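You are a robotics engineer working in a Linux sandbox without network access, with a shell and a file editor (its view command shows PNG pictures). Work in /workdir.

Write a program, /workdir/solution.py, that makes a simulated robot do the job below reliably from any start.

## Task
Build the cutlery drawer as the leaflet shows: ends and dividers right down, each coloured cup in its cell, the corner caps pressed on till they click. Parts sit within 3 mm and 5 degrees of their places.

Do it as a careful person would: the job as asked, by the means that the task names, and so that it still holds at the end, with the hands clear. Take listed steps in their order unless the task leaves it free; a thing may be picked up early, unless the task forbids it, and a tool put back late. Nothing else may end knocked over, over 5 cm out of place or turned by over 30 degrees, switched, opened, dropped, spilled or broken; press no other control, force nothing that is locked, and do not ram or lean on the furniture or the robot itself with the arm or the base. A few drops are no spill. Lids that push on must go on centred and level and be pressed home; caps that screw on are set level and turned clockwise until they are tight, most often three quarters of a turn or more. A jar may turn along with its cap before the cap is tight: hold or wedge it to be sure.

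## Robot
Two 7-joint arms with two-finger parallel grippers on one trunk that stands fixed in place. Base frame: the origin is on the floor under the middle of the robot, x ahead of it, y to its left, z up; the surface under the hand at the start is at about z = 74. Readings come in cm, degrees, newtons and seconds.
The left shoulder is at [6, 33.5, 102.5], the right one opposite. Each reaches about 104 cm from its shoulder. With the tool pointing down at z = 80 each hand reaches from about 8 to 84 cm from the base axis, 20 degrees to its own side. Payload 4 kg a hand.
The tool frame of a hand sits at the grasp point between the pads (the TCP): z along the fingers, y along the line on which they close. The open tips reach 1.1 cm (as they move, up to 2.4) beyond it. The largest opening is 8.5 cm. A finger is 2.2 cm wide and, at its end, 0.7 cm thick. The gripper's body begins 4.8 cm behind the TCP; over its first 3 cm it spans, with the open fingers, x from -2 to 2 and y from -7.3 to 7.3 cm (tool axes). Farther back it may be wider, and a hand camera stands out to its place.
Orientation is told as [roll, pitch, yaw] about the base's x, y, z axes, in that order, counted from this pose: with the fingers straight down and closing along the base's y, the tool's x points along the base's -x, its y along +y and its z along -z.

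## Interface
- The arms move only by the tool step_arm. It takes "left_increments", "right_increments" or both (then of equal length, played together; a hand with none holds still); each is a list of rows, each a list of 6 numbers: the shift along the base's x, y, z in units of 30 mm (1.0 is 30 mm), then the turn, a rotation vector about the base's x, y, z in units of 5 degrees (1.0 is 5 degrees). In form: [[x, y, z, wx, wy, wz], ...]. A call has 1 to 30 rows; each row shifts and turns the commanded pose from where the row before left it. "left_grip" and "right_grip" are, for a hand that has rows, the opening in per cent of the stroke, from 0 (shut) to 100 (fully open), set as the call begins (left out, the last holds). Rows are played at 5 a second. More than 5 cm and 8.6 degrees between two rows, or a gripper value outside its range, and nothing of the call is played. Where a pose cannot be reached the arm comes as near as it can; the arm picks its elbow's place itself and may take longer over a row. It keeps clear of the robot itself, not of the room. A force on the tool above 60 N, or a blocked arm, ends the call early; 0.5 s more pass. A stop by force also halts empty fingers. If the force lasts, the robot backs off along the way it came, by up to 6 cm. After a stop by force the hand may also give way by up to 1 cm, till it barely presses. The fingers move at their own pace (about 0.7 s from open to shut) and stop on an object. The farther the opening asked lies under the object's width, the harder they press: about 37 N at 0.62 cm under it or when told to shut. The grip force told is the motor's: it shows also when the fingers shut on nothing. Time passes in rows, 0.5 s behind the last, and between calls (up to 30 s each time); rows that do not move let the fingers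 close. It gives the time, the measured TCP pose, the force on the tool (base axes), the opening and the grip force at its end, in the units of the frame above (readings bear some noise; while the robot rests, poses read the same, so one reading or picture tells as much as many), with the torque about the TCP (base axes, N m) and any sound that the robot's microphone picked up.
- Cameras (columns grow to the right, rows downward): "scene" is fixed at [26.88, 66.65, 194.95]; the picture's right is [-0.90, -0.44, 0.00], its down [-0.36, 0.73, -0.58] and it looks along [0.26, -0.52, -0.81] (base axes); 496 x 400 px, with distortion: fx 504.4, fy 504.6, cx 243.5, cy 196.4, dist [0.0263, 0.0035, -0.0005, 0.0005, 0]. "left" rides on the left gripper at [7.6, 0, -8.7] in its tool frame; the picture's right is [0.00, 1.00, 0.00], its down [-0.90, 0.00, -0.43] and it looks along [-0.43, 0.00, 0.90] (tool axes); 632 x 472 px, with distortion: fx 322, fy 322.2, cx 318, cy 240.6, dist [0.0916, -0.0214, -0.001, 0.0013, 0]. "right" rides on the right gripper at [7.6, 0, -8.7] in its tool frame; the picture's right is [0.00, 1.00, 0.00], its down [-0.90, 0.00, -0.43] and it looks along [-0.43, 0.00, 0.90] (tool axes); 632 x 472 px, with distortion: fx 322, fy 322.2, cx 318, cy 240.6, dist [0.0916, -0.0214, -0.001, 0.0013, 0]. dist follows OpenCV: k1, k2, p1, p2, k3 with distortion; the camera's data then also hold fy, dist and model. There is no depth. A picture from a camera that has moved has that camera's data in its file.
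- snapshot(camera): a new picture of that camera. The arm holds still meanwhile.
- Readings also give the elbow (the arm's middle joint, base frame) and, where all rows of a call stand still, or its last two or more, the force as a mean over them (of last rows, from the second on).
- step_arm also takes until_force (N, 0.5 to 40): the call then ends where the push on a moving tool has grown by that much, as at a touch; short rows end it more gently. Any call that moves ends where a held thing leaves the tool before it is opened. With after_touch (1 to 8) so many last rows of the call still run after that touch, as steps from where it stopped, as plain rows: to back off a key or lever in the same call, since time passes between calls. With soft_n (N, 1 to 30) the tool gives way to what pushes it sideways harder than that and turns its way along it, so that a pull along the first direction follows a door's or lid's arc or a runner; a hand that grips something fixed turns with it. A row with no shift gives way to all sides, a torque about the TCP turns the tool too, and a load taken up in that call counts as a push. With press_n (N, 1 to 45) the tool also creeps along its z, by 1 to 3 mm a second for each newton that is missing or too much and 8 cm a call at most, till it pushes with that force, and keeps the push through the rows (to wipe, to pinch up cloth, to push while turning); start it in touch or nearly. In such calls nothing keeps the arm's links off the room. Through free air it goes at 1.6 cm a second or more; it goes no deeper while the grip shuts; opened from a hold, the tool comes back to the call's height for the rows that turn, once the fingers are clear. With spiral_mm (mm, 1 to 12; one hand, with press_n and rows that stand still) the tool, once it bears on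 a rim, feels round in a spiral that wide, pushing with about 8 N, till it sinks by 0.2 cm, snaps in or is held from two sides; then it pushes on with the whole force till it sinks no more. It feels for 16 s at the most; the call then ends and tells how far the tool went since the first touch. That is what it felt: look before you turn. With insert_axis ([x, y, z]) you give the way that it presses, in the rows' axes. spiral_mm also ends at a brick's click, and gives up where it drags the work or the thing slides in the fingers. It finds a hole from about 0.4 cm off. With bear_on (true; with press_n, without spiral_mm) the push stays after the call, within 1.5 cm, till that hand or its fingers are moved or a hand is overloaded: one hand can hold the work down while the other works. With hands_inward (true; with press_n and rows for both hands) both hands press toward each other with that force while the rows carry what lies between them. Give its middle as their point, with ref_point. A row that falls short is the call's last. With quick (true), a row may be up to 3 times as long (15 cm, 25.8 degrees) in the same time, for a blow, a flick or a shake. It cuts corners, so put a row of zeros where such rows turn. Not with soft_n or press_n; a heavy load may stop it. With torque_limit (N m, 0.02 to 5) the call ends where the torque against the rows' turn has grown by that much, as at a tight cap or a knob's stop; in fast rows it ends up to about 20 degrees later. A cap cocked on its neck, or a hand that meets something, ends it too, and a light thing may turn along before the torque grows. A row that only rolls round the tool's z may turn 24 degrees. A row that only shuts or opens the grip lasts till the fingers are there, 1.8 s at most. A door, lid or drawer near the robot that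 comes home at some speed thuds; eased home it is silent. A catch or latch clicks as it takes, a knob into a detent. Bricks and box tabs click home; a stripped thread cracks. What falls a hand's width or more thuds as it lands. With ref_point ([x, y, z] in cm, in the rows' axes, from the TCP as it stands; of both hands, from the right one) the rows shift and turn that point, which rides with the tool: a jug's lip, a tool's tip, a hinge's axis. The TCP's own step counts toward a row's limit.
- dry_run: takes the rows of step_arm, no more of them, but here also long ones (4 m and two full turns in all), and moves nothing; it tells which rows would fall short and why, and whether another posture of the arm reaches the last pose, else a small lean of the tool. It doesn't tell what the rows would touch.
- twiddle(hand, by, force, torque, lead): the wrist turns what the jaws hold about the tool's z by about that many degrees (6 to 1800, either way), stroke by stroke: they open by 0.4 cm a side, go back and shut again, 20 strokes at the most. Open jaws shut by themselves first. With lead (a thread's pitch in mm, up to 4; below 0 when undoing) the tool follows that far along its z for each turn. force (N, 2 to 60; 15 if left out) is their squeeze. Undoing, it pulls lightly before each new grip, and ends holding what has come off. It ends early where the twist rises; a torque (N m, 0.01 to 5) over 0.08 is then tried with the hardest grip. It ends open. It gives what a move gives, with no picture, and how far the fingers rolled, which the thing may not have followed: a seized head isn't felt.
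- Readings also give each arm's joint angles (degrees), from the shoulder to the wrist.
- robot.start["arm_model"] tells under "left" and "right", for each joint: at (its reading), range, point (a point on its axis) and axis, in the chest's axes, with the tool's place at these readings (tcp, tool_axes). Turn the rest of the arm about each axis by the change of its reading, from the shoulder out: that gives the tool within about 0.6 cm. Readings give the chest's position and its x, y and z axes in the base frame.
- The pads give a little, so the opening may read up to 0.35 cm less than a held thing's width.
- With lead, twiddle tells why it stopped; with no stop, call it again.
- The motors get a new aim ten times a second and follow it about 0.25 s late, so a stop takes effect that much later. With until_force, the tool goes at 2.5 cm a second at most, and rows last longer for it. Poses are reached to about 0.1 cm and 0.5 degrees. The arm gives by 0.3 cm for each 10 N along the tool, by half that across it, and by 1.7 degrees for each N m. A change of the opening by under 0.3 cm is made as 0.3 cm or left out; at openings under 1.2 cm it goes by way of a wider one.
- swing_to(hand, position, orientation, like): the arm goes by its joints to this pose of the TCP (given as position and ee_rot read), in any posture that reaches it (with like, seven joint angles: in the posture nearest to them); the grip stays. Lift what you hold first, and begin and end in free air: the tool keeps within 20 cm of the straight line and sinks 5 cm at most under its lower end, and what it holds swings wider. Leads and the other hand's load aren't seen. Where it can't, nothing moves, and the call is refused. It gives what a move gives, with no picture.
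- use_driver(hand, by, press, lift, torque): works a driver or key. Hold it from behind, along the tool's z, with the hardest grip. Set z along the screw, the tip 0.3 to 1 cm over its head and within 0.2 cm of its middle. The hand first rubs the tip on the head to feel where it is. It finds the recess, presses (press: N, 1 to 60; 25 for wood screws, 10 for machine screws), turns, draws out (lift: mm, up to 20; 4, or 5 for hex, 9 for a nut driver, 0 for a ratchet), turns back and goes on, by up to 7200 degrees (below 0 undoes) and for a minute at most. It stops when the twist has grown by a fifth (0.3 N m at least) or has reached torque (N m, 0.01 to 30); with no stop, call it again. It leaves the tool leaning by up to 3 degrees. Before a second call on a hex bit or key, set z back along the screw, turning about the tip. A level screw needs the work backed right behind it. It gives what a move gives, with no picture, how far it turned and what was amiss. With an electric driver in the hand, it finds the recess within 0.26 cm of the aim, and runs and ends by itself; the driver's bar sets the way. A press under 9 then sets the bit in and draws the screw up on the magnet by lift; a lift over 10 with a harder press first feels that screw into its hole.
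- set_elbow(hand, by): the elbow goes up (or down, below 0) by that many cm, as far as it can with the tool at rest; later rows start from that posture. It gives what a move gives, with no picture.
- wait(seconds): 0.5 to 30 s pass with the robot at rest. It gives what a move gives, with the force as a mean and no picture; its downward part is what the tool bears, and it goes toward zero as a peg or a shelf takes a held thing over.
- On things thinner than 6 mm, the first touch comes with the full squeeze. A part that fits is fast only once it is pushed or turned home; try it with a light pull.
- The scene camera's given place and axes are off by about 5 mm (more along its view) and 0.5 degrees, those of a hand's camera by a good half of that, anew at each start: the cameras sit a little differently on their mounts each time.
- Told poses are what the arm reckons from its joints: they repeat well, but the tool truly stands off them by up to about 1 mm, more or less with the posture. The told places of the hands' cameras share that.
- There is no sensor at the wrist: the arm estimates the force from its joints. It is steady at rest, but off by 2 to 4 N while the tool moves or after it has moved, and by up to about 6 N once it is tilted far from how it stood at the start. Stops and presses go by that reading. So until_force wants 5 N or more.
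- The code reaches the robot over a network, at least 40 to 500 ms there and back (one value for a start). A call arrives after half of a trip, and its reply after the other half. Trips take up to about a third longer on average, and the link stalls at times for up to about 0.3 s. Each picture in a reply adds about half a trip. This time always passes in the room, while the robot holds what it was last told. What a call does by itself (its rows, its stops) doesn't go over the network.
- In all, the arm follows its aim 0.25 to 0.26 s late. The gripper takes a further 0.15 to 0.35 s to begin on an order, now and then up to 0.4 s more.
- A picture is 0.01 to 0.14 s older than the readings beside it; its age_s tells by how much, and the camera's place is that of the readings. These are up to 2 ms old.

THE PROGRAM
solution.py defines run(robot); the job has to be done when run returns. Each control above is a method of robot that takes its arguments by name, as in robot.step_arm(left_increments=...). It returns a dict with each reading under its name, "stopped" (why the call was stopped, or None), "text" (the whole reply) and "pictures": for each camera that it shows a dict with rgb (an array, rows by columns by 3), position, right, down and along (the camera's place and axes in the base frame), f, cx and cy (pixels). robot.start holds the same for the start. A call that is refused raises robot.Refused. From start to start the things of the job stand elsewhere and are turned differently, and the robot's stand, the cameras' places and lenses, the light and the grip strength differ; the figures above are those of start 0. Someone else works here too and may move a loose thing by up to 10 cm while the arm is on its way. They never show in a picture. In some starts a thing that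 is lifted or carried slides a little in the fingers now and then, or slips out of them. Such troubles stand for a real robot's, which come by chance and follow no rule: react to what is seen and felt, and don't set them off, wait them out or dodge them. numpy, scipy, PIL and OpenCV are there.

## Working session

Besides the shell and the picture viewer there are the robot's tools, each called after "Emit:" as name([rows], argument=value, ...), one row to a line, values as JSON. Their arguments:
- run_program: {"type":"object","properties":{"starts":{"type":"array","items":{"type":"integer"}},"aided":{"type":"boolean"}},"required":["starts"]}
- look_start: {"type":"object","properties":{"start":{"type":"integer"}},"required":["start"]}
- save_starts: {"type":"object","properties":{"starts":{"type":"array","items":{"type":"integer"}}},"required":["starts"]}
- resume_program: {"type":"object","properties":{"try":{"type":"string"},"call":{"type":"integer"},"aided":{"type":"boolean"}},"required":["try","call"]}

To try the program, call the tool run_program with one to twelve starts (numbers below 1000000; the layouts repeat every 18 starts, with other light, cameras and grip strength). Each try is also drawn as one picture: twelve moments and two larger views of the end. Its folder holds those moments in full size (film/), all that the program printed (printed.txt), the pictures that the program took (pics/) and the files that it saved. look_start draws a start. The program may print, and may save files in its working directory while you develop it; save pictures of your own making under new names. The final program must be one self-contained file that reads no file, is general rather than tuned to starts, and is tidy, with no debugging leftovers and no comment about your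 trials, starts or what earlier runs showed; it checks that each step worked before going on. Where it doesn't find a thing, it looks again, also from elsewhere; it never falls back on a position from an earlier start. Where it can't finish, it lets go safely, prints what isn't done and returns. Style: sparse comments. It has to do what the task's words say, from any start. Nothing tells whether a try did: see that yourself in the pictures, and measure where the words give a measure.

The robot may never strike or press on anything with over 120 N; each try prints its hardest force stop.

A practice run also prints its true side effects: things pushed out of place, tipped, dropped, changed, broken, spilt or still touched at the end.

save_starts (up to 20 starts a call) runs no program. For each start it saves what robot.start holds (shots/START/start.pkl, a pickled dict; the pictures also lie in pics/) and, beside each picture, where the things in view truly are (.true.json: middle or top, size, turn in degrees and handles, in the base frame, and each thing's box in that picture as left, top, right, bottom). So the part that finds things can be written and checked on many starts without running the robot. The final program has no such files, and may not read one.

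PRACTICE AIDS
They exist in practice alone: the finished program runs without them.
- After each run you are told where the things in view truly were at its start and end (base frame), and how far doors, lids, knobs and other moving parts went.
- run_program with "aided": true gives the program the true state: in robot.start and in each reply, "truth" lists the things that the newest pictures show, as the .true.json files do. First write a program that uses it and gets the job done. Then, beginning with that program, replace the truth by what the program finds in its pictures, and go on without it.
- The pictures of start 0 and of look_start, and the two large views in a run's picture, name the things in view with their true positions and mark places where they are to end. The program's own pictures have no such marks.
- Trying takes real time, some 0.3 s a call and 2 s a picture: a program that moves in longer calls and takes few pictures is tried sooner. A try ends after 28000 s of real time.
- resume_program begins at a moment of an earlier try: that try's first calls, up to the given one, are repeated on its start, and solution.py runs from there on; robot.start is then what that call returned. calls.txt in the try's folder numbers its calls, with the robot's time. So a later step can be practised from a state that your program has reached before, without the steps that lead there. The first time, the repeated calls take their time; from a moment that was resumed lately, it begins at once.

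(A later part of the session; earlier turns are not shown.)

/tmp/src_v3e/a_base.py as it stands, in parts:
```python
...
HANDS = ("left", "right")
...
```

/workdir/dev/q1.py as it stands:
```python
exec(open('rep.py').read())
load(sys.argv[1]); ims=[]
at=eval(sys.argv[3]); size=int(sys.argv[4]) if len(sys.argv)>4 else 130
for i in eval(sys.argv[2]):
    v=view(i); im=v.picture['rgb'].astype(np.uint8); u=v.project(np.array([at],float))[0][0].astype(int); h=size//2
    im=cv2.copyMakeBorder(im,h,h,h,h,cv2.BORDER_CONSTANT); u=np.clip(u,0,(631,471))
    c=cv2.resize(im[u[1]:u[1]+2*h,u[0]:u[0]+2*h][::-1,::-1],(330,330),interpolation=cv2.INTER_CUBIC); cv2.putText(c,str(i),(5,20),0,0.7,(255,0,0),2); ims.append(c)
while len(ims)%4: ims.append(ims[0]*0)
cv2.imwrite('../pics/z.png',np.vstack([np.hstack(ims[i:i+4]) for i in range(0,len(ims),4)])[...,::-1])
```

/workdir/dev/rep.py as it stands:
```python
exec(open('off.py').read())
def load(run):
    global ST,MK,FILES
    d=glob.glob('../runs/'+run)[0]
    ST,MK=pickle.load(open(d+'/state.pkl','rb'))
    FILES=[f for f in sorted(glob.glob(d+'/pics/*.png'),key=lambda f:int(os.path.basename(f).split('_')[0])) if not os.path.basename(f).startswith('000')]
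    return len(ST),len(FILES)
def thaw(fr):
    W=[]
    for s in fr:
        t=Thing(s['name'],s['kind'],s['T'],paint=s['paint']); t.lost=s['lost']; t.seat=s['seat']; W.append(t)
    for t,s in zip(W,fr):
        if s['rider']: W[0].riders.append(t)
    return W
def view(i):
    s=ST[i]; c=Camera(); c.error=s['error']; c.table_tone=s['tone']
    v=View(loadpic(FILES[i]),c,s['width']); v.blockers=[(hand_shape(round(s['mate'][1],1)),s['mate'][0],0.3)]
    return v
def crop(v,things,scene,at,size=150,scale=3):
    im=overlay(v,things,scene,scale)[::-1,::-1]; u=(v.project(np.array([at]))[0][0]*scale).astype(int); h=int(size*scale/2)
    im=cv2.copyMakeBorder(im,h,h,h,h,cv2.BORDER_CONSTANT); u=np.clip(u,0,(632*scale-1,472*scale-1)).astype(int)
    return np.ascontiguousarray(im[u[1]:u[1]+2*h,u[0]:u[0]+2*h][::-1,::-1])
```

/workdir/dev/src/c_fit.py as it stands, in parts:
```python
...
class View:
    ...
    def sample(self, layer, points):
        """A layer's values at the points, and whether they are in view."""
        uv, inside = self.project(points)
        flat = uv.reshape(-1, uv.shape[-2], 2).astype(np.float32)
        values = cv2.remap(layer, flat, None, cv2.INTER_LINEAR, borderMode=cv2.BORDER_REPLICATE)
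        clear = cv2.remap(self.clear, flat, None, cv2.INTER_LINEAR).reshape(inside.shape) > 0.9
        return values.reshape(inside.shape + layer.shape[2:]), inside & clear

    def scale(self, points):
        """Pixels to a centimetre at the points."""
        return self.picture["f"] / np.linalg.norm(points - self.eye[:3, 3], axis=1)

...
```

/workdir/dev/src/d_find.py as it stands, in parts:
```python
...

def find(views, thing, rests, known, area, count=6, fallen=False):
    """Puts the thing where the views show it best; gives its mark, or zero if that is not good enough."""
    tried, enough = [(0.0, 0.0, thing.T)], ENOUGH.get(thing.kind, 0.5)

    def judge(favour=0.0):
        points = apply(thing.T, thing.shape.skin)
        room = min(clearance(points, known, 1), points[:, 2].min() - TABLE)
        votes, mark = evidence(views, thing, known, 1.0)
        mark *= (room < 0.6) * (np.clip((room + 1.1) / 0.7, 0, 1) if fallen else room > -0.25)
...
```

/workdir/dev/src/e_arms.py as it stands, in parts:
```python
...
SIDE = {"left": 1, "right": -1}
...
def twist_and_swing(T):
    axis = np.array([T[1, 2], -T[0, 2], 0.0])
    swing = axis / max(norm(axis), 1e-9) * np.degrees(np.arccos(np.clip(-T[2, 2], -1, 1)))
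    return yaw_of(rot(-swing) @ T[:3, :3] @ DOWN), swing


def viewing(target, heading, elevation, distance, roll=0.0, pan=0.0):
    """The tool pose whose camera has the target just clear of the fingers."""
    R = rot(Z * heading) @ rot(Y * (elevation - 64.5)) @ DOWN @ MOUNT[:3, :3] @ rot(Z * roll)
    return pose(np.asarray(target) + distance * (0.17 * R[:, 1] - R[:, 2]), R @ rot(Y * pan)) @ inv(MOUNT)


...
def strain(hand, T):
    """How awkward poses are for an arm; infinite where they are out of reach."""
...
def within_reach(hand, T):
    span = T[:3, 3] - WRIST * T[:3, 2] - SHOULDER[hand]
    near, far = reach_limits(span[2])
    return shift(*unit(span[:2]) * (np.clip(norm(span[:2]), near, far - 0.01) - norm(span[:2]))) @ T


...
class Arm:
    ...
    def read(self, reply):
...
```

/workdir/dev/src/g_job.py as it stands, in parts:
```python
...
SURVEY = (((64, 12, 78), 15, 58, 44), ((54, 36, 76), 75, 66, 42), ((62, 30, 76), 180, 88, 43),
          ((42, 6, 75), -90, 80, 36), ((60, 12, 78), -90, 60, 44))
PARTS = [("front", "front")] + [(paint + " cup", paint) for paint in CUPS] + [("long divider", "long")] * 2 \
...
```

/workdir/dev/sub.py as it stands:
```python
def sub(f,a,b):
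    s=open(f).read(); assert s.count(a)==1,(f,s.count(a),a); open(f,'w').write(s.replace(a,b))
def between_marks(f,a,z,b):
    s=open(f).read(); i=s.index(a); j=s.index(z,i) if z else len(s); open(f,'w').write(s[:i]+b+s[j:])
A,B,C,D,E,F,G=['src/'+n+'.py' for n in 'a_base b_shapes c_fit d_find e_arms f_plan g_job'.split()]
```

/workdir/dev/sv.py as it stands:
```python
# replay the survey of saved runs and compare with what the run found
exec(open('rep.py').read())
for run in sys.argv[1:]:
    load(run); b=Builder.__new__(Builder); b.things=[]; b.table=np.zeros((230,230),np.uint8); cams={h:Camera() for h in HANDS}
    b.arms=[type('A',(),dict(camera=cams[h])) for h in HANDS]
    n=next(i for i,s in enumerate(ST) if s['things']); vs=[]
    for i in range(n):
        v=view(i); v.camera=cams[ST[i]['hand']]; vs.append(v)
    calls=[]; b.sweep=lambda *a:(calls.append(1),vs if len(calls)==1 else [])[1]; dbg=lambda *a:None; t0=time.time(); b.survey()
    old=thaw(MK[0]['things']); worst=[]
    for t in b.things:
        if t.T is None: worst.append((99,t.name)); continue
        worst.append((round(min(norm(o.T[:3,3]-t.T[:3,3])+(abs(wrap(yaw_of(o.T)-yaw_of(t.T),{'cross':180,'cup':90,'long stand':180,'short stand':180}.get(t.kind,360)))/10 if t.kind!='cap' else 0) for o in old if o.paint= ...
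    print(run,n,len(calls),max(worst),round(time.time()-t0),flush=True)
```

```bash
cd /workdir/dev; cat > sv4.py <<'EOF'
exec(open('rep.py').read())
load('031_start56'); v0=view(0); v0.blockers=[]
xs,ys=np.arange(28,92,4),np.arange(-60,61,4); G=np.stack(np.meshgrid(xs,ys,75.0,indexing='ij'),-1).reshape(-1,3)
def cov(way):
    c=0
    for hand in HANDS:
        s=SIDE[hand]; v=copy.copy(v0); v.tool=within_reach(hand,viewing(np.array(way[0])*(1,s,1),way[1]*s,way[2],way[3]))
        c=c+(v.sample(v.logs,G)[1]&(v.scale(G)>4.8))
    return c
base=sum(cov(w) for w in SURVEY)
def show(c):
    for x,r in zip(xs,c.reshape(len(xs),-1)): print(x,''.join(map(str,r)))
show(base); res=[]
for w in itertools.product(itertools.product((36,42,48,54),(30,36,42,48),(75,)),range(-180,180,30),(55,65,75,85),(38,44)):
    T=viewing(*w)
    if strain('left',T)<1 and strain('right',viewing(np.array(w[0])*(1,-1,1),-w[1],w[2],w[3]))<1 and T[2,3]>99: res.append((np.sum(np.maximum(0,3-base-cov(w))**2),w,T[:3,3],twist_and_swing(T)[0]))
res.sort(key=lambda r:r[0])
for r in res[:6]: print(r)
show(base+cov(res[0][1])); print([(viewing(*w)[:3,3].round(),round(twist_and_swing(viewing(*w))[0])) for w in SURVEY])
EOF
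python3 sv4.py
```

```text
28 1111111121322344432231211111111
32 1111111122333444443332211111111
36 0111222233443344433443322221110
40 0011233333443344433443333321100
44 1111233344764444444674433311110
48 1112233344755656565574433321111
52 2222233344766788876674433322122
56 2233333345866788876685433333322
60 2333333345776788876775433333332
64 2233333345776888886775433333322
68 2233333345776888886775433333322
72 2233333355776888886765433333222
76 2112333355666766776665533332122
80 1111222355555566655555532221111
84 1111223345544566654555432221111
88 1112223344444656564444433222111
(np.int64(119), ((54, 42, 75), -90, 85, 44), array([ 54.   ,  34.258, 108.743]), np.float64(-90.0))
(np.int64(125), ((54, 48, 75), 90, 85, 44), array([ 54.   ,  55.742, 108.743]), np.float64(90.0))
(np.int64(126), ((54, 42, 75), -90, 75, 44), array([ 54.   ,  40.235, 109.574]), np.float64(-90.0))
(np.int64(129), ((48, 42, 75), 90, 65, 44), array([ 48.   ,  37.734, 109.356]), np.float64(90.0))
(np.int64(129), ((54, 42, 75), 120, 55, 44), array([ 59.083,  33.196, 108.093]), np.float64(119.99999999999999))
(np.int64(129), ((54, 48, 75), 90, 55, 44), array([ 54.   ,  37.834, 108.093]), np.float64(90.0))
28 2222222232322344432232322222222
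32 2222222232333444443332322222222
36 1222333333443344433443333332221
40 1122344443454344434554444432211
44 2222344455875444445785544422221
48 2223344455866656566685544432222
52 3333344455877788877785544433233
56 3344444456977788877796544444433
60 3444444456887788877886544444443
64 3344444456887888887886544444433
68 3344444456887888887875544444433
72 3344444455776888886765444444333
76 3223444465666766776665644443233
80 2222333466555566655556643332222
84 2222334456544566654556543332222
88 2223334455444656564445544333222
[(array([ 56.,  10., 112.]), 15), (array([ 53.,  33., 108.]), 75), (array([ 53.,  30., 108.]), 180), (array([ 42.,   1., 101.]), -90), (array([ 60.,  19., 112.]), -90)]
```

```bash
cd /workdir/dev; cat > ed5.py <<'EOF'
exec(open('sub.py').read())
sub(G,'((60, 12, 78), -90, 60, 44))','((60, 12, 78), -90, 60, 44), ((50, 42, 75), -90, 82, 44))')
sub(D,'area, count=6, fallen','area, count=8, fallen')
EOF
python3 ed5.py; sed 's/^for run in/DEBUG=True\nfor run in/' sv.py > sv5.py; python3 sv5.py 032_start64 | grep -A9 "peaks yellow" | cut -c1-100 | head -40
```

```text
   peaks yellow cup [0.439 0.338 0.321 0.206 0.204 0.204 0.187 0.186]
      [72.268 36.304 77.296] [104.78   0.01   0.    -0.     0.  ]
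      [78.493 49.089 77.3  ] [-174.8     0.      0.37    0.      0.37]
      [77.12  47.399 77.3  ] [105.32   0.     0.19   0.     0.19]
      [73.912 26.139 77.297] [83.69  0.    0.   -0.85  0.  ]
      [70.665 26.527 77.299] [173.68   0.     0.    -0.85   0.  ]
      [70.885 41.269 77.304] [104.59   0.     0.     0.     0.  ]
      [ 58.546 -41.534  77.3  ] [91.34  0.01  0.   -0.    0.  ]
      [ 71.193 -35.592  77.299] [172.99   0.     0.    -0.     0.  ]
   peaks red cup [0.764 0.221 0.206 0.204 0.186 0.186 0.168 0.167]
--
   peaks yellow cup [0.338 0.321 0.206 0.204 0.187 0.168 0.149 0.148]
      [78.491 49.089 77.3  ] [-174.7     0.      0.37   -0.      0.37]
      [77.174 47.466 77.3  ] [105.13   0.     0.2    0.     0.2 ]
      [73.912 26.139 77.297] [83.69  0.    0.   -0.85  0.  ]
      [70.665 26.527 77.299] [173.68   0.     0.    -0.85   0.  ]
      [ 58.54  -41.535  77.3  ] [91.59  0.01  0.   -0.26  0.  ]
      [ 71.224 -40.796  77.297] [95.86  0.01  0.   -0.29  0.  ]
      [64.798 27.119 77.301] [81.75  0.    0.   -0.85  0.  ]
      [69.246 33.064 77.3  ] [81.28  0.    0.   -0.2   0.  ]
   peaks yellow cup [0.338 0.321 0.206 0.204 0.187 0.168 0.149 0.148]
      [78.491 49.089 77.3  ] [-174.7     0.      0.37   -0.      0.37]
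      [77.174 47.466 77.3  ] [105.13   0.     0.2    0.     0.2 ]
      [73.912 26.139 77.297] [83.69  0.    0.   -0.85  0.  ]
      [70.665 26.527 77.299] [173.68   0.     0.    -0.85   0.  ]
      [ 58.54  -41.535  77.3  ] [91.59  0.01  0.   -0.26  0.  ]
      [ 71.224 -40.796  77.297] [95.86  0.01  0.   -0.29  0.  ]
      [64.798 27.119 77.301] [81.75  0.    0.   -0.85  0.  ]
      [69.246 33.064 77.3  ] [81.28  0.    0.   -0.2   0.  ]
032_start64 10 3 (np.float64(1.08), 'yellow cup') 53
```

```bash
cd /workdir/dev; mv src src_new; cp -r /tmp/src_v3e src; python3 sv5.py 032_start64 | grep -A3 "peaks yellow" | cut -c1-100 | head; rm -r src; mv src_new src; python3 q1.py 032_start64 "range(0,4)" "(79.5,49.2,78)" 130; python3 - <<'EOF'
exec(open('rep.py').read())
load('032_start64'); print([(i,view(i).sample(view(i).logs,np.array([(79.5,49.2,80.6)]))[1][0]) for i in range(10)])
EOF
```

```text
   peaks yellow cup [0.438 0.338 0.321 0.204 0.187 0.186]
      [72.268 36.304 77.296] [104.78   0.01   0.    -0.     0.  ]
      [78.493 49.089 77.3  ] [-174.8     0.      0.37    0.      0.37]
      [77.12  47.399 77.3  ] [105.32   0.     0.19   0.     0.19]
--
   peaks yellow cup [0.338 0.321 0.187 0.168 0.168 0.167]
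      [78.491 49.089 77.3  ] [-174.7     0.      0.37   -0.      0.37]
      [77.174 47.466 77.3  ] [105.13   0.     0.2    0.     0.2 ]
      [ 58.54  -41.535  77.3  ] [91.59  0.01  0.   -0.26  0.  ]
--
[(0, np.False_), (1, np.False_), (2, np.True_), (3, np.False_), (4, np.False_), (5, np.False_), (6, np.False_), (7, np.False_), (8, np.False_), (9, np.False_)]
```

View /workdir/pics/z.png

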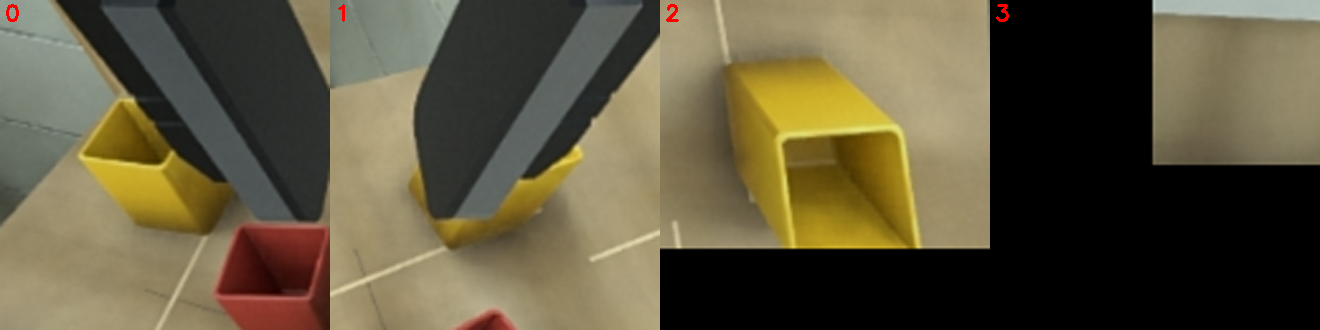

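```bash
cd /workdir/dev && cat mk.sh && ./mk.sh && wc -l src/*.py ../solution.py && ls /workdir
```

```text
#!/bin/sh
cd /workdir/dev; (cat src/a_base.py dbghead.py; for f in src/[b-z]_*.py; do echo; echo; cat $f; done; [ -n "$1" ] && cat $1) > ../solution.py; python3 -c "import ast;ast.parse(open('../solution.py').read())"
    92 src/a_base.py
   203 src/b_shapes.py
   272 src/c_fit.py
   396 src/d_find.py
   332 src/e_arms.py
   253 src/f_plan.py
   591 src/g_job.py
  2169 ../solution.py
  4308 total
dev
pics
runs
shots
solution.py
start0
```

```bash
cd /workdir/dev && cat src/a_base.py dbghead.py src/b_shapes.py
```

```text
"""Builds the cutlery drawer: finds the parts with the hand cameras, fits their edges and sets them in."""
import collections
import contextlib
import copy
import functools
import itertools

import cv2
import numpy as np
from scipy.optimize import minimize
from scipy.spatial.transform import Rotation

X, Y, Z = np.eye(3)
DOWN = np.diag([-1.0, 1.0, -1.0])
HANDS = ("left", "right")
TABLE = 74.0


def rot(vec):
    return cv2.Rodrigues(np.radians(np.asarray(vec, float)))[0]


def rotvec(R):
    return Rotation.from_matrix(R).as_rotvec(degrees=True)


def pose(p=(0, 0, 0), R=None):
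    T = np.eye(4)
    T[:3, 3] = p
    if R is not None:
        T[:3, :3] = R
    return T


def shift(x=0.0, y=0.0, z=0.0):
    return pose((x, y, z))


def raised(T, height):
    return shift(z=height) @ T


def turn(x=0.0, y=0.0, z=0.0):
    return pose(R=rot((x, y, z)))


def standing(x, y, yaw, z=TABLE):
    return pose((x, y, z), rot(Z * yaw))


def inv(T):
    return pose(-T[:3, :3].T @ T[:3, 3], T[:3, :3].T)


def apply(T, P):
    return np.asarray(P, float) @ T[:3, :3].T + T[:3, 3]


def moved(T, step):
    """T shifted by step[:3] and turned about its own origin by step[3:], in the outer axes."""
    return pose(T[:3, 3] + step[:3], rot(step[3:]) @ T[:3, :3])


def gap(A, B):
    """The step that takes A to B."""
    return np.r_[B[:3, 3] - A[:3, 3], rotvec(B[:3, :3] @ A[:3, :3].T)]


def yaw_of(T):
    return np.degrees(np.arctan2(T[1, 0], T[0, 0]))


def tilt_of(T):
    return np.degrees(np.arccos(np.clip(T[2, 2], -1, 1)))


def norm(v):
    return float(np.linalg.norm(v))


def unit(v):
    return v / np.maximum(np.linalg.norm(v, axis=-1, keepdims=True), 1e-9)


def wrap(angle, period=360.0):
    return (angle + period / 2) % period - period / 2


def other(hand):
    return "left" if hand == "right" else "right"


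import pickle, time
np.set_printoptions(precision=2, suppress=True, linewidth=200)
def dbg(*a):
    with open('log.txt', 'a') as f: print(*[round(float(x), 2) if isinstance(x, (float, np.floating)) else x for x in a], file=f)
DEBUG = False
STATES = []
MARKS = []
def freeze(things):
    sh = [t for t in things if t.kind == 'shell']
    return [dict(name=t.name, kind=t.kind, paint=t.paint, T=t.T, lost=t.lost, seat=t.seat, rider=bool(sh) and t in sh[0].riders) for t in things]
def dump(arm):
    STATES.append(dict(hand=arm.hand, things=freeze(arm.things), error=arm.camera.error, tone=arm.camera.table_tone, width=arm.width, mate=(arm.mate.T, arm.mate.width),
                       load=arm.things.index(arm.load) if arm.load else None, hold=arm.hold))
    pickle.dump((STATES, MARKS), open('state.pkl', 'wb'))
def checkpoint(b, step):
    MARKS.append(dict(step=[s is step for s in b.steps].index(True), things=freeze(b.things), cams=[(a.camera.error, a.camera.table_tone) for a in b.arms], spots=b.table, clock=b.arms[0].clock))
    pickle.dump((STATES, MARKS), open('state.pkl', 'wb'))
    dbg('==', len(MARKS) - 1, step.name, 'clock', b.arms[0].clock, 'cpu', round(time.process_time()))
# ---------------------------------------------------------------- shapes (cm; z up from the foot)

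class Shape:
    """Boxes that fill a thing, and points along its edges with the normals of the two faces that meet there."""

    def __init__(self, boxes, edges=()):
        self.boxes = np.array(boxes, float).reshape(-1, 3, 2)
        self.lo, self.hi = self.boxes[:, :, 0].min(0), self.boxes[:, :, 1].max(0)
        self.edges = list(edges)
        if self.edges:
            self.points, self.dirs, self.normals, self.radii, self.weights = map(np.array, zip(*self.edges))
        skin = []
        for box in self.boxes:
            step = np.clip(np.prod(np.ptp(box, axis=1)) ** (1 / 3) / 4, 0.5, 2.0)
            axes = [np.linspace(a, b, int((b - a) / step) + 2) for a, b in box]
            grid = np.stack(np.meshgrid(*axes), -1).reshape(-1, 3)
            skin.append(grid[((grid == box[:, 0]) | (grid == box[:, 1])).any(1)])
        self.skin = np.vstack(skin)
        self.middle = (self.lo + self.hi) / 2
        self.corners = np.array(list(itertools.product(*zip(self.lo, self.hi))))

    def distance(self, points):
        d = np.maximum(self.boxes[:, :, 0] - points[:, None], points[:, None] - self.boxes[:, :, 1])
        return (np.linalg.norm(np.maximum(d, 0), axis=2) + np.minimum(d.max(2), 0)).min(1)

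    def hides(self, points, eye, pad):
        d = eye - points
        d = np.where(np.abs(d) < 1e-9, 1e-9, d)[:, None]
        a = (self.boxes[:, :, 0] - pad - points[:, None]) / d
        b = (self.boxes[:, :, 1] + pad - points[:, None]) / d
        enter, leave = np.minimum(a, b).max(2), np.maximum(a, b).min(2)
        return ((leave > np.maximum(enter, 0)) & (enter < 1)).any(1)


def edge(a, b, n1, n2, radius=0.0, weight=1.0, step=0.4):
    a, b = np.array(a, float), np.array(b, float)
    count = max(1, int(norm(b - a) / step))
    return [(a + (b - a) * (i + 0.5) / count, (b - a) / norm(b - a), (n1, n2), radius, weight) for i in range(count)]


def carved(adds, cuts=(), bevel=0.07, edges=(), boxes=()):
    """The shape of some boxes less others."""
    adds, cuts = [np.reshape(np.array(b, float), (-1, 3, 2)) for b in (adds, cuts)]
    ticks = [np.unique(np.round(np.r_[adds[:, a], cuts[:, a]], 4)) for a in range(3)]
    full = np.zeros([len(t) + 1 for t in ticks], int)
    for value, group in ((1, adds), (0, cuts)):
        for box in group:
            full[tuple(slice(*(np.searchsorted(ticks[a], box[a] - 1e-3) + 1)) for a in range(3))] = value
    edges, boxes = list(edges), list(boxes)
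    for a, b, c in ((0, 1, 2), (1, 2, 0), (2, 0, 1)):
        A, B, C = np.eye(3)[[a, b, c]]
        for j, k in itertools.product(range(len(ticks[b])), range(len(ticks[c]))):
            at = 0
            for cells, run in itertools.groupby(map(tuple, full.transpose(a, b, c)[:, j:j + 2, k:k + 2].reshape(-1, 4))):
                length = len(list(run))
                if sum(cells) % 2:
                    convex = sum(cells) == 1
                    odd = cells.index(int(convex))
                    sign = 1 if convex else -1
                    base = B * ticks[b][j] + C * ticks[c][k]
                    edges += edge(base + A * ticks[a][at - 1], base + A * ticks[a][at + length - 1],
                                  B * sign * (1 - odd // 2 * 2), C * sign * (1 - odd % 2 * 2),
                                  bevel * convex, 1.0 if convex else 0.3)
                at += length
    left = full.copy()
    for low in np.argwhere(full):
        if left[tuple(low)]:
            high = low + 1
            for a in (0, 2, 1):
                while full[tuple(map(slice, low, high + np.eye(3, dtype=int)[a]))].all():
                    high[a] += 1
            left[tuple(map(slice, low, high))] = 0
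            boxes.append([(ticks[a][low[a] - 1], ticks[a][high[a] - 1]) for a in range(3)])
    return Shape([np.reshape(b, (3, 2)) for b in boxes], edges)


def both_x(x0, x1, *rest):
    return [(x0, x1, *rest), (-x1, -x0, *rest)]


def both_y(x0, x1, y0, y1, z0, z1):
    return [(x0, x1, y0, y1, z0, z1), (x0, x1, -y1, -y0, z0, z1)]


def ring(radius, z, slopes, weight=1.0, count=24):
    """A circle between two faces whose normals rise by these angles."""
    outs = [rot(Z * 360 * i / count) @ X for i in range(count)]
    return [(out * radius + Z * z, np.cross(Z, out), [out * np.cos(a) + Z * np.sin(a) for a in np.radians(slopes)], 0, weight)
            for out in outs]


def rod(a, b, radius, step):
    """The two outlines of a cylinder: one normal of zero marks them."""
    return sum((edge(a, b, Z * side, Z * 0, radius, 1.0, step) for side in (1, -1)), [])


def discs(radius, z0, z1):
    return [(-radius * np.cos(a), radius * np.cos(a), -radius * np.sin(a), radius * np.sin(a), z0, z1)
            for a in np.radians((15, 35, 55, 75))]


def cup_shape(top=2.8, foot=2.68, height=6.6, wall=0.25, corner=0.42, lip=0.11):
    edges, boxes = [], []
    for k in range(4):
        R = rot(Z * 90 * k)
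        u, v = R @ X, R @ Y
        for half, z, normals, weight in ((top, height, (u, Z), 1.0), (top - wall, height, (-u, Z), 0.4),
                                         (foot, 0.0, (u, -Z), 0.5)):
            edges += edge(u * half - v * 2.1 + Z * z, u * half + v * 2.1 + Z * z, *normals, lip, weight, 0.3)
        edges += edge((u + v) * foot + Z * 0.2, (u + v) * top + Z * (height - 0.1), u, v, corner, 0.7)
    for z0, z1 in ((0, 2.2), (2.2, 4.4), (4.4, height)):
        half = foot + (top - foot) * z0 / height - 0.05
        boxes += both_x(half - wall + 0.12, half, 0.2 - half, half - 0.2, z0, z1)
        boxes += both_y(0.2 - half, half - 0.2, half - wall + 0.12, half, z0, z1)
    return Shape(boxes + [(-2.4, 2.4, -2.4, 2.4, 0, 0.3)], edges)


def cap_shape(radius=1.05, height=1.3, top=0.95, shoulder=1.12, socket=0.27):
    return Shape(discs(top - 0.02, 0, height - 0.05),
                 ring(top, height, (90, 27)) + ring(radius, shoulder, (27, 0), 0.6) + ring(radius, 0, (0, -90), 0.6)
                 + ring(socket, 0, (-90, -90), 1.0, 12) + rod(Z * 0.1, Z * shoulder, radius, 0.15))


def stand_shape(half):
    return carved([(-half, half, -3.6, 3.6, 0, 0.5)] + both_x(half - 2, half, -3.6, 3.6, 0, 2),
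                  both_y(-half, half, 1.9, 2.6, 0.5, 2))


def pad_shape(inner=4.27, grey=4.41, outer=4.92, half=1.1, tip=1.1, root=-2.65):
    """The open fingers' pads as their own camera sees them."""
    edges = []
    for s in (1, -1):
        for x, y in ((-half, inner), (half, grey), (half, outer)):
            edges += edge((x, y * s, root + 0.3), (x, y * s, tip - 0.7), X, X, 0, 0.1, 0.15)
        for z in (root, tip - 0.35):
            edges += edge((half, (grey + 0.05) * s, z), (half, (outer - 0.05) * s, z), X, X, 0, 0.1, 0.04)
        edges += edge((-0.5, inner * s, tip), (0.5, inner * s, tip), X, X, 0, 0.1, 0.15)
    return Shape([(0, 0, 0, 0, 0, 0)], edges)


FLOOR, RIM, GROOVE = 0.8, 7.5, 0.72
CROSS_AT, END_AT, LONG_AT = (5.5, 11.9), 18.6, 3.2
PIN_X, PIN_Y, PIN_TOP = 18.6, 10.1, 8.2
SLOTS = [(x - GROOVE / 2, x + GROOVE / 2) for x in CROSS_AT]
PANEL_GROOVES = both_y(0.2, 0.6, LONG_AT - GROOVE / 2, LONG_AT + GROOVE / 2, 0, 6.7)
PANEL = (-0.6, 0.6, -9.65, 9.65, 0, 6.7)
SHAPES = {
    "shell": carved(both_y(-20, 20, 9.3, 10.8, 0, RIM) + [(-20, 20, -9.3, 9.3, 0, FLOOR)],
                    [box for x0, x1 in SLOTS + [(17.94, 19.26), (-19.26, -17.94)]
                     for box in both_y(x0, x1, 9.3, 9.71, FLOOR, RIM)]),
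    "back": carved([PANEL], PANEL_GROOVES),
    "front": carved([PANEL, (-1.5, -0.6, -8, 8, 0, 6.0), (-3.1, -1.5, -12.3, 12.3, 0, 9.2)], PANEL_GROOVES,
                    edges=rod((-5.63, -4, 4.98), (-5.63, 4, 4.98), 0.44, 0.3),
                    boxes=[(-6.0, -5.3, -5, 5, 4.65, 5.3)] + both_y(-5.3, -3.1, 4.4, 5.2, 4.65, 5.3)),
    "cross": carved([(-9.65, 9.65, -0.3, 0.3, 0, 5.5)],
                    both_x(LONG_AT - GROOVE / 2, LONG_AT + GROOVE / 2, -0.3, 0.3, 2.7, 5.5)),
    "long": carved([(-18.35, 18.35, -0.3, 0.3, 0, 5.5)], [(x0, x1, -0.3, 0.3, 0, 2.8) for x0, x1 in SLOTS]),
    "cup": cup_shape(),
    "cap": cap_shape(),
    "long stand": stand_shape(16.2),
    "short stand": stand_shape(8.2),
    "leaflet": carved([(-20.9, 20.9, 0, 0.3, 0, 30.2)], bevel=0.0),
    "pads": pad_shape(),
}


def dabs(*boxes):
    """Points on the faces of boxes, clear of their edges."""
    points = []
    for box, a in itertools.product(np.reshape(boxes, (-1, 3, 2)), range(3)):
        spans = np.ptp(box, axis=1)
        axes = [np.linspace(*box[i], 2 * int(spans[i] / max(0.6, spans.max() / 12)) + 3)[1::2] for i in range(3)]
        axes[a] = box[a]
        points.append(np.stack(np.meshgrid(*axes), -1).reshape(-1, 3))
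    return np.vstack(points)


PAINTED = {"shell": (-17, 17, -8.5, 8.5, FLOOR, FLOOR), "back": PANEL, "front": (-3.1, -1.5, -12.3, 12.3, 0, 9.2),
           "cross": (-9.65, 9.65, -0.3, 0.3, 0, 5.5), "long": (-18.35, 18.35, -0.3, 0.3, 0, 5.5),
           "cup": (-2.7, 2.7, -2.7, 2.7, 0, 6.6), "cap": (-0.7, 0.7, -0.7, 0.7, 0, 1.3)}
DABS = {kind: dabs(box) for kind, box in PAINTED.items()}
SOLIDS = {kind: Shape([box]) for kind, box in PAINTED.items()}
SQUARE = np.array([(x, y, 0) for x in (-1, -0.4, 0.4, 1) for y in (-1, -0.4, 0.4, 1) if abs(x) != abs(y)])
# points on the rim of a thing's opening, and points within it
MOUTHS = {"cup": (SQUARE * 2.67 + Z * 6.65, SQUARE * 1.8 + Z * 6.65), "cap": (SQUARE * 0.65 - Z * 0.05, SQUARE * (0.12, 0.18, 0) - Z * 0.05)}


def tip_reach(width):
    """How far the fingertips stand out beyond the TCP."""
    return np.sqrt(5.75 ** 2 - (width / 2 - 0.57) ** 2) - 3.3


@functools.lru_cache(None)
def hand_shape(width, camera=True):
    y, z = width / 2, tip_reach(width)
    boxes = (both_y(-1.1, 1.1, y, y + 0.8, z - 3.75, z - 0.25) + both_y(-0.85, 0.85, y, y + 0.8, z - 0.25, z)
             + both_y(-0.8, 0.8, y + 0.8, y + 1.35, z - 3, z - 0.9)
             + both_y(-1.4, 1.4, y + 0.5, y + 2.4, z - 5.2, z - 3) + both_y(-2, 2, y, y + 3.3, -8.5, z - 4.2)
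             + [(-2, 2, -y - 0.1, y + 0.1, -8.5, -5.2), (-3, 3, -6.4, 6.4, -10, -6.4), (-4, 4, -4, 4, -14, -8.5),
                (-6.6, -4, -2.2, 2.2, -13.5, -7.8), (-4.6, 4.6, -4.6, 4.6, -34, -14)])
    return Shape(boxes + [(4, 10.5, -2.6, 2.6, -12.5, -7.6), (4, 8, -4.6, 4.6, -18, -13.5)] * camera)
```

```bash
cd /workdir/dev && cat src/c_fit.py
```

```text
# ---------------------------------------------------------------- edge fitting

MOUNT = pose((7.626, 0, -8.617), rot(Z * 90) @ rot(X * -25.5))
ON_TABLE = (1.0, 1.0, 0.02, 0.05, 0.05, 4.0)
ANYHOW = (1.0, 1.0, 1.0, 6.0, 6.0, 6.0)


class Thing:
    """A shape with a pose, and riders that move with it."""

    def __init__(self, name, kind, T=None, paint=None):
        self.name, self.kind, self.place, self.paint = name, kind, T, paint or kind
        self.shape, self.lost, self.riders, self.seat = SHAPES[kind], False, [], None
        self.loose, self.axes = ON_TABLE, np.eye(3)
        self.mishaps, self.strayed = [], False

    @contextlib.contextmanager
    def loosened(self, loose, axes=np.eye(3)):
        """Says how far a fit may shift and turn it, in these axes."""
        before, self.loose, self.axes = (self.loose, self.axes), loose, axes
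        try:
            yield
        finally:
            self.loose, self.axes = before

    @property
    def T(self):
        return self.place

    @T.setter
    def T(self, T):
        self.place = T
        for rider in self.riders:
            rider.T = T @ rider.seat


class Camera:
    """What a hand camera's mount is off by, and how far its edges bleed into the dark (px)."""

    def __init__(self):
        self.error = np.zeros(7)
        self.table_tone = np.array([0.17, -0.3, 4.8])


def edge_field(logs, full):
    """Sharp edges, one from `full` on, times the cosine and sine of twice their direction."""
    dx, dy = cv2.Sobel(logs, cv2.CV_32F, 1, 0, scale=1 / 8), cv2.Sobel(logs, cv2.CV_32F, 0, 1, scale=1 / 8)
    field = np.dstack([(dy * dy - dx * dx).sum(2), -2 * (dx * dy).sum(2)])
    power = np.linalg.norm(field, axis=2) + 1e-9
    ridge = np.sqrt(power) - 0.9 * cv2.GaussianBlur(np.sqrt(power), (0, 0), 1.3)
    return field * (np.clip(ridge / full, 0, 1) / power)[..., None]


class View:
    def __init__(self, picture, camera, width):
        self.picture, self.camera, self.width = picture, camera, width
        self.image = picture["rgb"].astype(np.float32)
        axes = Rotation.from_matrix(np.stack([picture[k] for k in ("right", "down", "along")], 1)).as_matrix()
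        self.tool = pose(picture["position"], axes) @ inv(MOUNT)
        self.error = np.zeros(6)
        self.sway = (0.03, 0.04)
        self.blockers = []

    @property
    def eye(self):
        return moved(self.tool, self.error) @ moved(MOUNT, self.camera.error[:6])

    def logs(self):
        return np.log(cv2.GaussianBlur(self.image, (0, 0), 0.8) + 8)

    def tones(self):
        red, green, blue = self.logs.transpose(2, 0, 1)
        return np.dstack([red - green, blue - green, self.logs.mean(2)])

    def edges(self):
        return edge_field(self.logs, 0.025)

    def clear(self):
        """One where the camera's own hand is out of the way."""
        p, (rows, columns) = self.picture, self.image.shape[:2]
        u, v = np.meshgrid(np.linspace(0, columns, 80), np.linspace(0, rows, 60))
        far = apply(MOUNT, np.c_[(u.ravel() - p["cx"]) / p["f"], (v.ravel() - p["cy"]) / p["f"], np.ones(u.size)] * 30)
        hidden = hand_shape(round(self.width, 1), False).hides(far, MOUNT[:3, 3], 0.25).reshape(u.shape)
        return cv2.resize(1 - hidden.astype(np.float32), (columns, rows))

    def sample(self, layer, points):
        """A layer's values at the points, and whether they are in view."""
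        uv, inside = self.project(points)
        flat = uv.reshape(-1, uv.shape[-2], 2).astype(np.float32)
        values = cv2.remap(layer, flat, None, cv2.INTER_LINEAR, borderMode=cv2.BORDER_REPLICATE)
        clear = cv2.remap(self.clear, flat, None, cv2.INTER_LINEAR).reshape(inside.shape) > 0.9
        return values.reshape(inside.shape + layer.shape[2:]), inside & clear

    def scale(self, points):
        """Pixels to a centimetre at the points."""
        return self.picture["f"] / np.linalg.norm(points - self.eye[:3, 3], axis=1)

    def pixels(self, local):
        p = self.picture
        depth = np.maximum(local[..., 2], 0.5)
        x, y = local[..., 0] / depth, local[..., 1] / depth
        r2 = np.minimum(x * x + y * y, 2.0)
        k1, k2, p1, p2, k3 = p["dist"]
        scale = 1 + r2 * (k1 + r2 * (k2 + r2 * k3))
        return np.stack([p["f"] * (x * scale + 2 * p1 * x * y + p2 * (r2 + 2 * x * x)) + p["cx"],
                         p["fy"] * (y * scale + 2 * p2 * x * y + p1 * (r2 + 2 * y * y)) + p["cy"]], -1)

    def project(self, points, border=5):
        local = apply(inv(self.eye), points)
        uv = self.pixels(local)
        size = np.array(self.image.shape[1::-1])
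        return uv, (local[..., 2] > 3) & (uv > border).all(-1) & (uv < size - 1 - border).all(-1)

    def visible(self, points, things, own=None):
        eye = self.eye[:3, 3]
        keep = np.flatnonzero(self.project(points)[1])
        solids = [(t.shape, t.T, -0.03 if t is own else 0.1) for t in things] + self.blockers
        solids.append((hand_shape(round(self.width, 1), False), moved(self.tool, self.error), 0.06))
        for shape, T, pad in solids:
            back = inv(T)
            keep = keep[~shape.hides(apply(back, points[keep]), apply(back, eye), pad)]
        return keep

    def edge_offsets(self, uv, normals, reach):
        """Distance along each normal to the strongest edge nearby, its strength and its sign."""
        far = np.ceil(reach.max()) + 1.5
        steps = np.arange(-far, far + 0.01, 0.5)
        along = np.stack([-normals[:, 1], normals[:, 0]], 1)
        profile = 0
        for aside in (-1.2, 0, 1.2):
            at = ((uv + along * aside)[:, None] + normals[:, None] * steps[:, None]).astype(np.float32)
            profile = profile + cv2.remap(self.image, at, None, cv2.INTER_CUBIC, borderMode=cv2.BORDER_REPLICATE) / 3
        slope = (profile[:, 4:] + profile[:, 3:-1] - profile[:, 1:-3] - profile[:, :-4]) / 2
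        g = np.linalg.norm(slope, axis=2)
        peaks = (g[:, 1:-1] >= g[:, :-2]) & (g[:, 1:-1] > g[:, 2:])
        spread = (steps[3:-3] / reach[:, None]) ** 2
        score = peaks * g[:, 1:-1] * np.exp(-spread) * (spread <= 1)
        row, best = np.arange(len(uv)), score.argmax(1) + 1
        a, b, c = g[row, best - 1], g[row, best], g[row, best + 1]
        offset = steps[best + 2] + np.clip(0.25 * (a - c) / np.minimum(a - 2 * b + c, -1e-6), -0.5, 0.5)
        strength = b * (score.max(1) > 0) * 140 / (60 + profile[row, best + 2].mean(1))
        return offset, strength, np.sign(slope[row, best].sum(1))


def outline(view, thing, things, inner=0.9):
    """The edge points of a thing that a view should show, with their directions and weights."""
    shape, T = thing.shape, thing.T
    points, dirs = apply(T, shape.points), shape.dirs @ T[:3, :3].T
    normals = shape.normals @ T[:3, :3].T
    sight = view.eye[:3, 3] - points
    sight /= np.linalg.norm(sight, axis=1, keepdims=True)
    facing = np.einsum("nij,nj->ni", normals, sight)
    is_rod = ~normals[:, 1].any(1)
    out = normals.sum(1)
    side = np.cross(dirs, sight)
    foreshortening = np.linalg.norm(side, axis=1)
    side /= np.maximum(foreshortening, 1e-6)[:, None]
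    side *= np.where(np.where(is_rod, shape.normals[:, 0, 2], (side * out).sum(1)) < 0, -1, 1)[:, None]
    silhouette = (facing.min(1) < 0) | is_rod
    bulge = np.where(silhouette[:, None], side, out * 0.707)
    solid = points + np.where(is_rod[:, None], bulge * shape.radii[:, None], 0)
    points = points + (bulge - np.where(is_rod[:, None], 0, out)) * shape.radii[:, None]
    weights = shape.weights * np.where(silhouette, np.where(np.abs(facing).min(1) < 0.1, 0.6, 1.0), inner)
    usable = ((facing.max(1) > 0.06) | is_rod) & (foreshortening > 0.25) & (silhouette | (facing.min(1) > 0.15))
    if thing.kind == "pads":
        return points, dirs, shape.weights
    keep = np.flatnonzero(usable)
    keep = keep[view.visible(solid[keep], things, thing)]
    return points[keep], dirs[keep], weights[keep]


def outlines(view, thing, things, inner=0.9, without=()):
    """The same for a thing together with its riders."""
    parts = [thing] + [rider for rider in thing.riders if rider not in without]
    return map(np.concatenate, zip(*(outline(view, part, things, inner) for part in parts)))


def edge_gains(view, points, dirs):
    """Where edge points show, their normals there, and how far they move along these as the points shift."""
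    eye = view.eye
    local = apply(inv(eye), points)
    uv = view.pixels(local)
    along = unit(view.pixels(local + 0.01 * dirs @ eye[:3, :3]) - uv)
    normals = np.stack([-along[:, 1], along[:, 0]], 1)
    gain = np.stack([((view.pixels(local + 1e-3 * a) - uv) * normals).sum(1) * 1e3 for a in np.eye(3)], 1)
    return uv, normals, gain @ eye[:3, :3].T


def edge_terms(view, points, dirs, reach):
    uv, normals, gain = edge_gains(view, points, dirs)
    offset, strength, sign = view.edge_offsets(uv, normals, reach)
    return gain, offset + view.camera.error[6] * sign, strength, sign


def motion_terms(gain, points, T, axes):
    return np.c_[gain @ axes, np.radians(np.cross(points - T[:3, 3], gain)) @ axes]


def insight(view, thing, scene):
    """The information on a thing's pose that a view would give."""
    points, dirs, weights = outline(view, thing, scene, 0.2)
    J = motion_terms(edge_gains(view, points, dirs)[2], points, thing.T, thing.axes)
    return J.T @ (J * weights[:, None]) / 2


def doubt(information, thing):
    """How far off a thing's corners may be with that much information."""
    J = motion_terms(np.tile(np.eye(3), (8, 1)), np.repeat(apply(thing.T, thing.shape.corners), 3, 0), thing.T, thing.axes)
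    return np.sqrt(np.trace(J @ np.linalg.solve(information + np.diag(np.power(thing.loose, -2.0)), J.T)) / 8)


def fit(views, free, scene=(), reaches=(5, 4, 3, 2, 2), calibrate=False, steady=False):
    """Moves the free things (and the views a little) till their edges lie on those of the pictures."""
    scene = list(free) + [t for t in scene if t not in free]
    priors = [t.T for t in free]
    cameras = list(dict.fromkeys(v.camera for v in views)) if calibrate else []
    pads = Thing("pads", "pads")
    first_view = 6 * len(free)
    first_camera = first_view + 6 * len(views)
    size = first_camera + 7 * len(cameras)
    for reach in reaches:
        state = np.concatenate([(gap(T0, t.T).reshape(2, 3) @ t.axes).ravel() for t, T0 in zip(free, priors)]
                               + [v.error * (not steady) for v in views] + [c.error for c in cameras])
        stiffness = np.concatenate([t.loose for t in free] + [np.repeat(v.sway, 3) for v in views]
                                   + [np.full(7, 0.3)] * len(cameras)) ** -2.0
        H, b = np.diag(stiffness), -stiffness * state
        for j, view in enumerate(views):
            tool = pads.T = moved(view.tool, view.error)
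            for i, thing in enumerate(list(free) + [pads] * (calibrate and view.width > 8.4)):
                points, dirs, weights = outlines(view, thing, scene, 0.2, free)
                if len(points) < 4:
                    continue
                pixels = 2 + (reach - 2) * np.clip(view.scale(points) / 7, 1, 1 if thing is pads else 3)
                gain, offset, strength, sign = edge_terms(view, points, dirs, pixels)
                w = np.clip((strength - 8) / 25, 0, 1) * weights / (1 + (offset / (0.35 * pixels)) ** 2) ** 2 * 2
                terms, slots = [], []
                if thing is not pads:
                    terms += [motion_terms(gain, points, thing.T, thing.axes), -motion_terms(gain, points, tool, np.eye(3))]
                    slots += [6 * i + np.arange(6), first_view + 6 * j + np.arange(6)]
                if calibrate:
                    terms += [-motion_terms(gain, points, view.eye, tool[:3, :3]), -sign[:, None]]
                    slots.append(first_camera + 7 * cameras.index(view.camera) + np.arange(7))
                J, slots = np.hstack(terms), np.concatenate(slots)
                H[np.ix_(slots, slots)] += J.T @ (J * w[:, None])
                b[slots] += J.T @ (w * offset)
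        step = np.linalg.solve(H, b)
        for i, thing in enumerate(free):
            thing.T = moved(thing.T, (step[6 * i:6 * i + 6].reshape(2, 3) @ thing.axes.T).ravel())
        for j, view in enumerate(views):
            view.error = view.error + step[first_view + 6 * j:][:6] * (not steady)
        for k, camera in enumerate(cameras):
            camera.error = camera.error + step[first_camera + 7 * k:][:7]


def find_pads(view):
    """A first guess of a camera's place on its mount, from where it sees the open fingers."""
    shape = SHAPES["pads"]
    grey = cv2.GaussianBlur(np.log(view.image.mean(2) + 15), (0, 0), 1.2)
    slope = np.dstack([cv2.Sobel(grey, cv2.CV_32F, 1, 0), cv2.Sobel(grey, cv2.CV_32F, 0, 1)])
    local = apply(inv(MOUNT), shape.points)
    along = view.pixels(local + 0.01 * shape.dirs @ MOUNT[:3, :3]) - view.pixels(local)
    normals = np.stack([-along[:, 1], along[:, 0]], 1) / np.linalg.norm(along, axis=1, keepdims=True)
    offsets = np.array(list(itertools.product(np.linspace(-0.7, 0.7, 29), repeat=3)))
    uv = view.pixels(local - (offsets @ MOUNT[:3, :3])[:, None]).astype(np.float32)
    score = np.minimum(np.abs((cv2.remap(slope, uv, None, cv2.INTER_LINEAR) * normals).sum(2)), 1.0).mean(1)
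    view.camera.error[:3] = offsets[np.argmax(score - 0.05 * (offsets ** 2).sum(1))]
```

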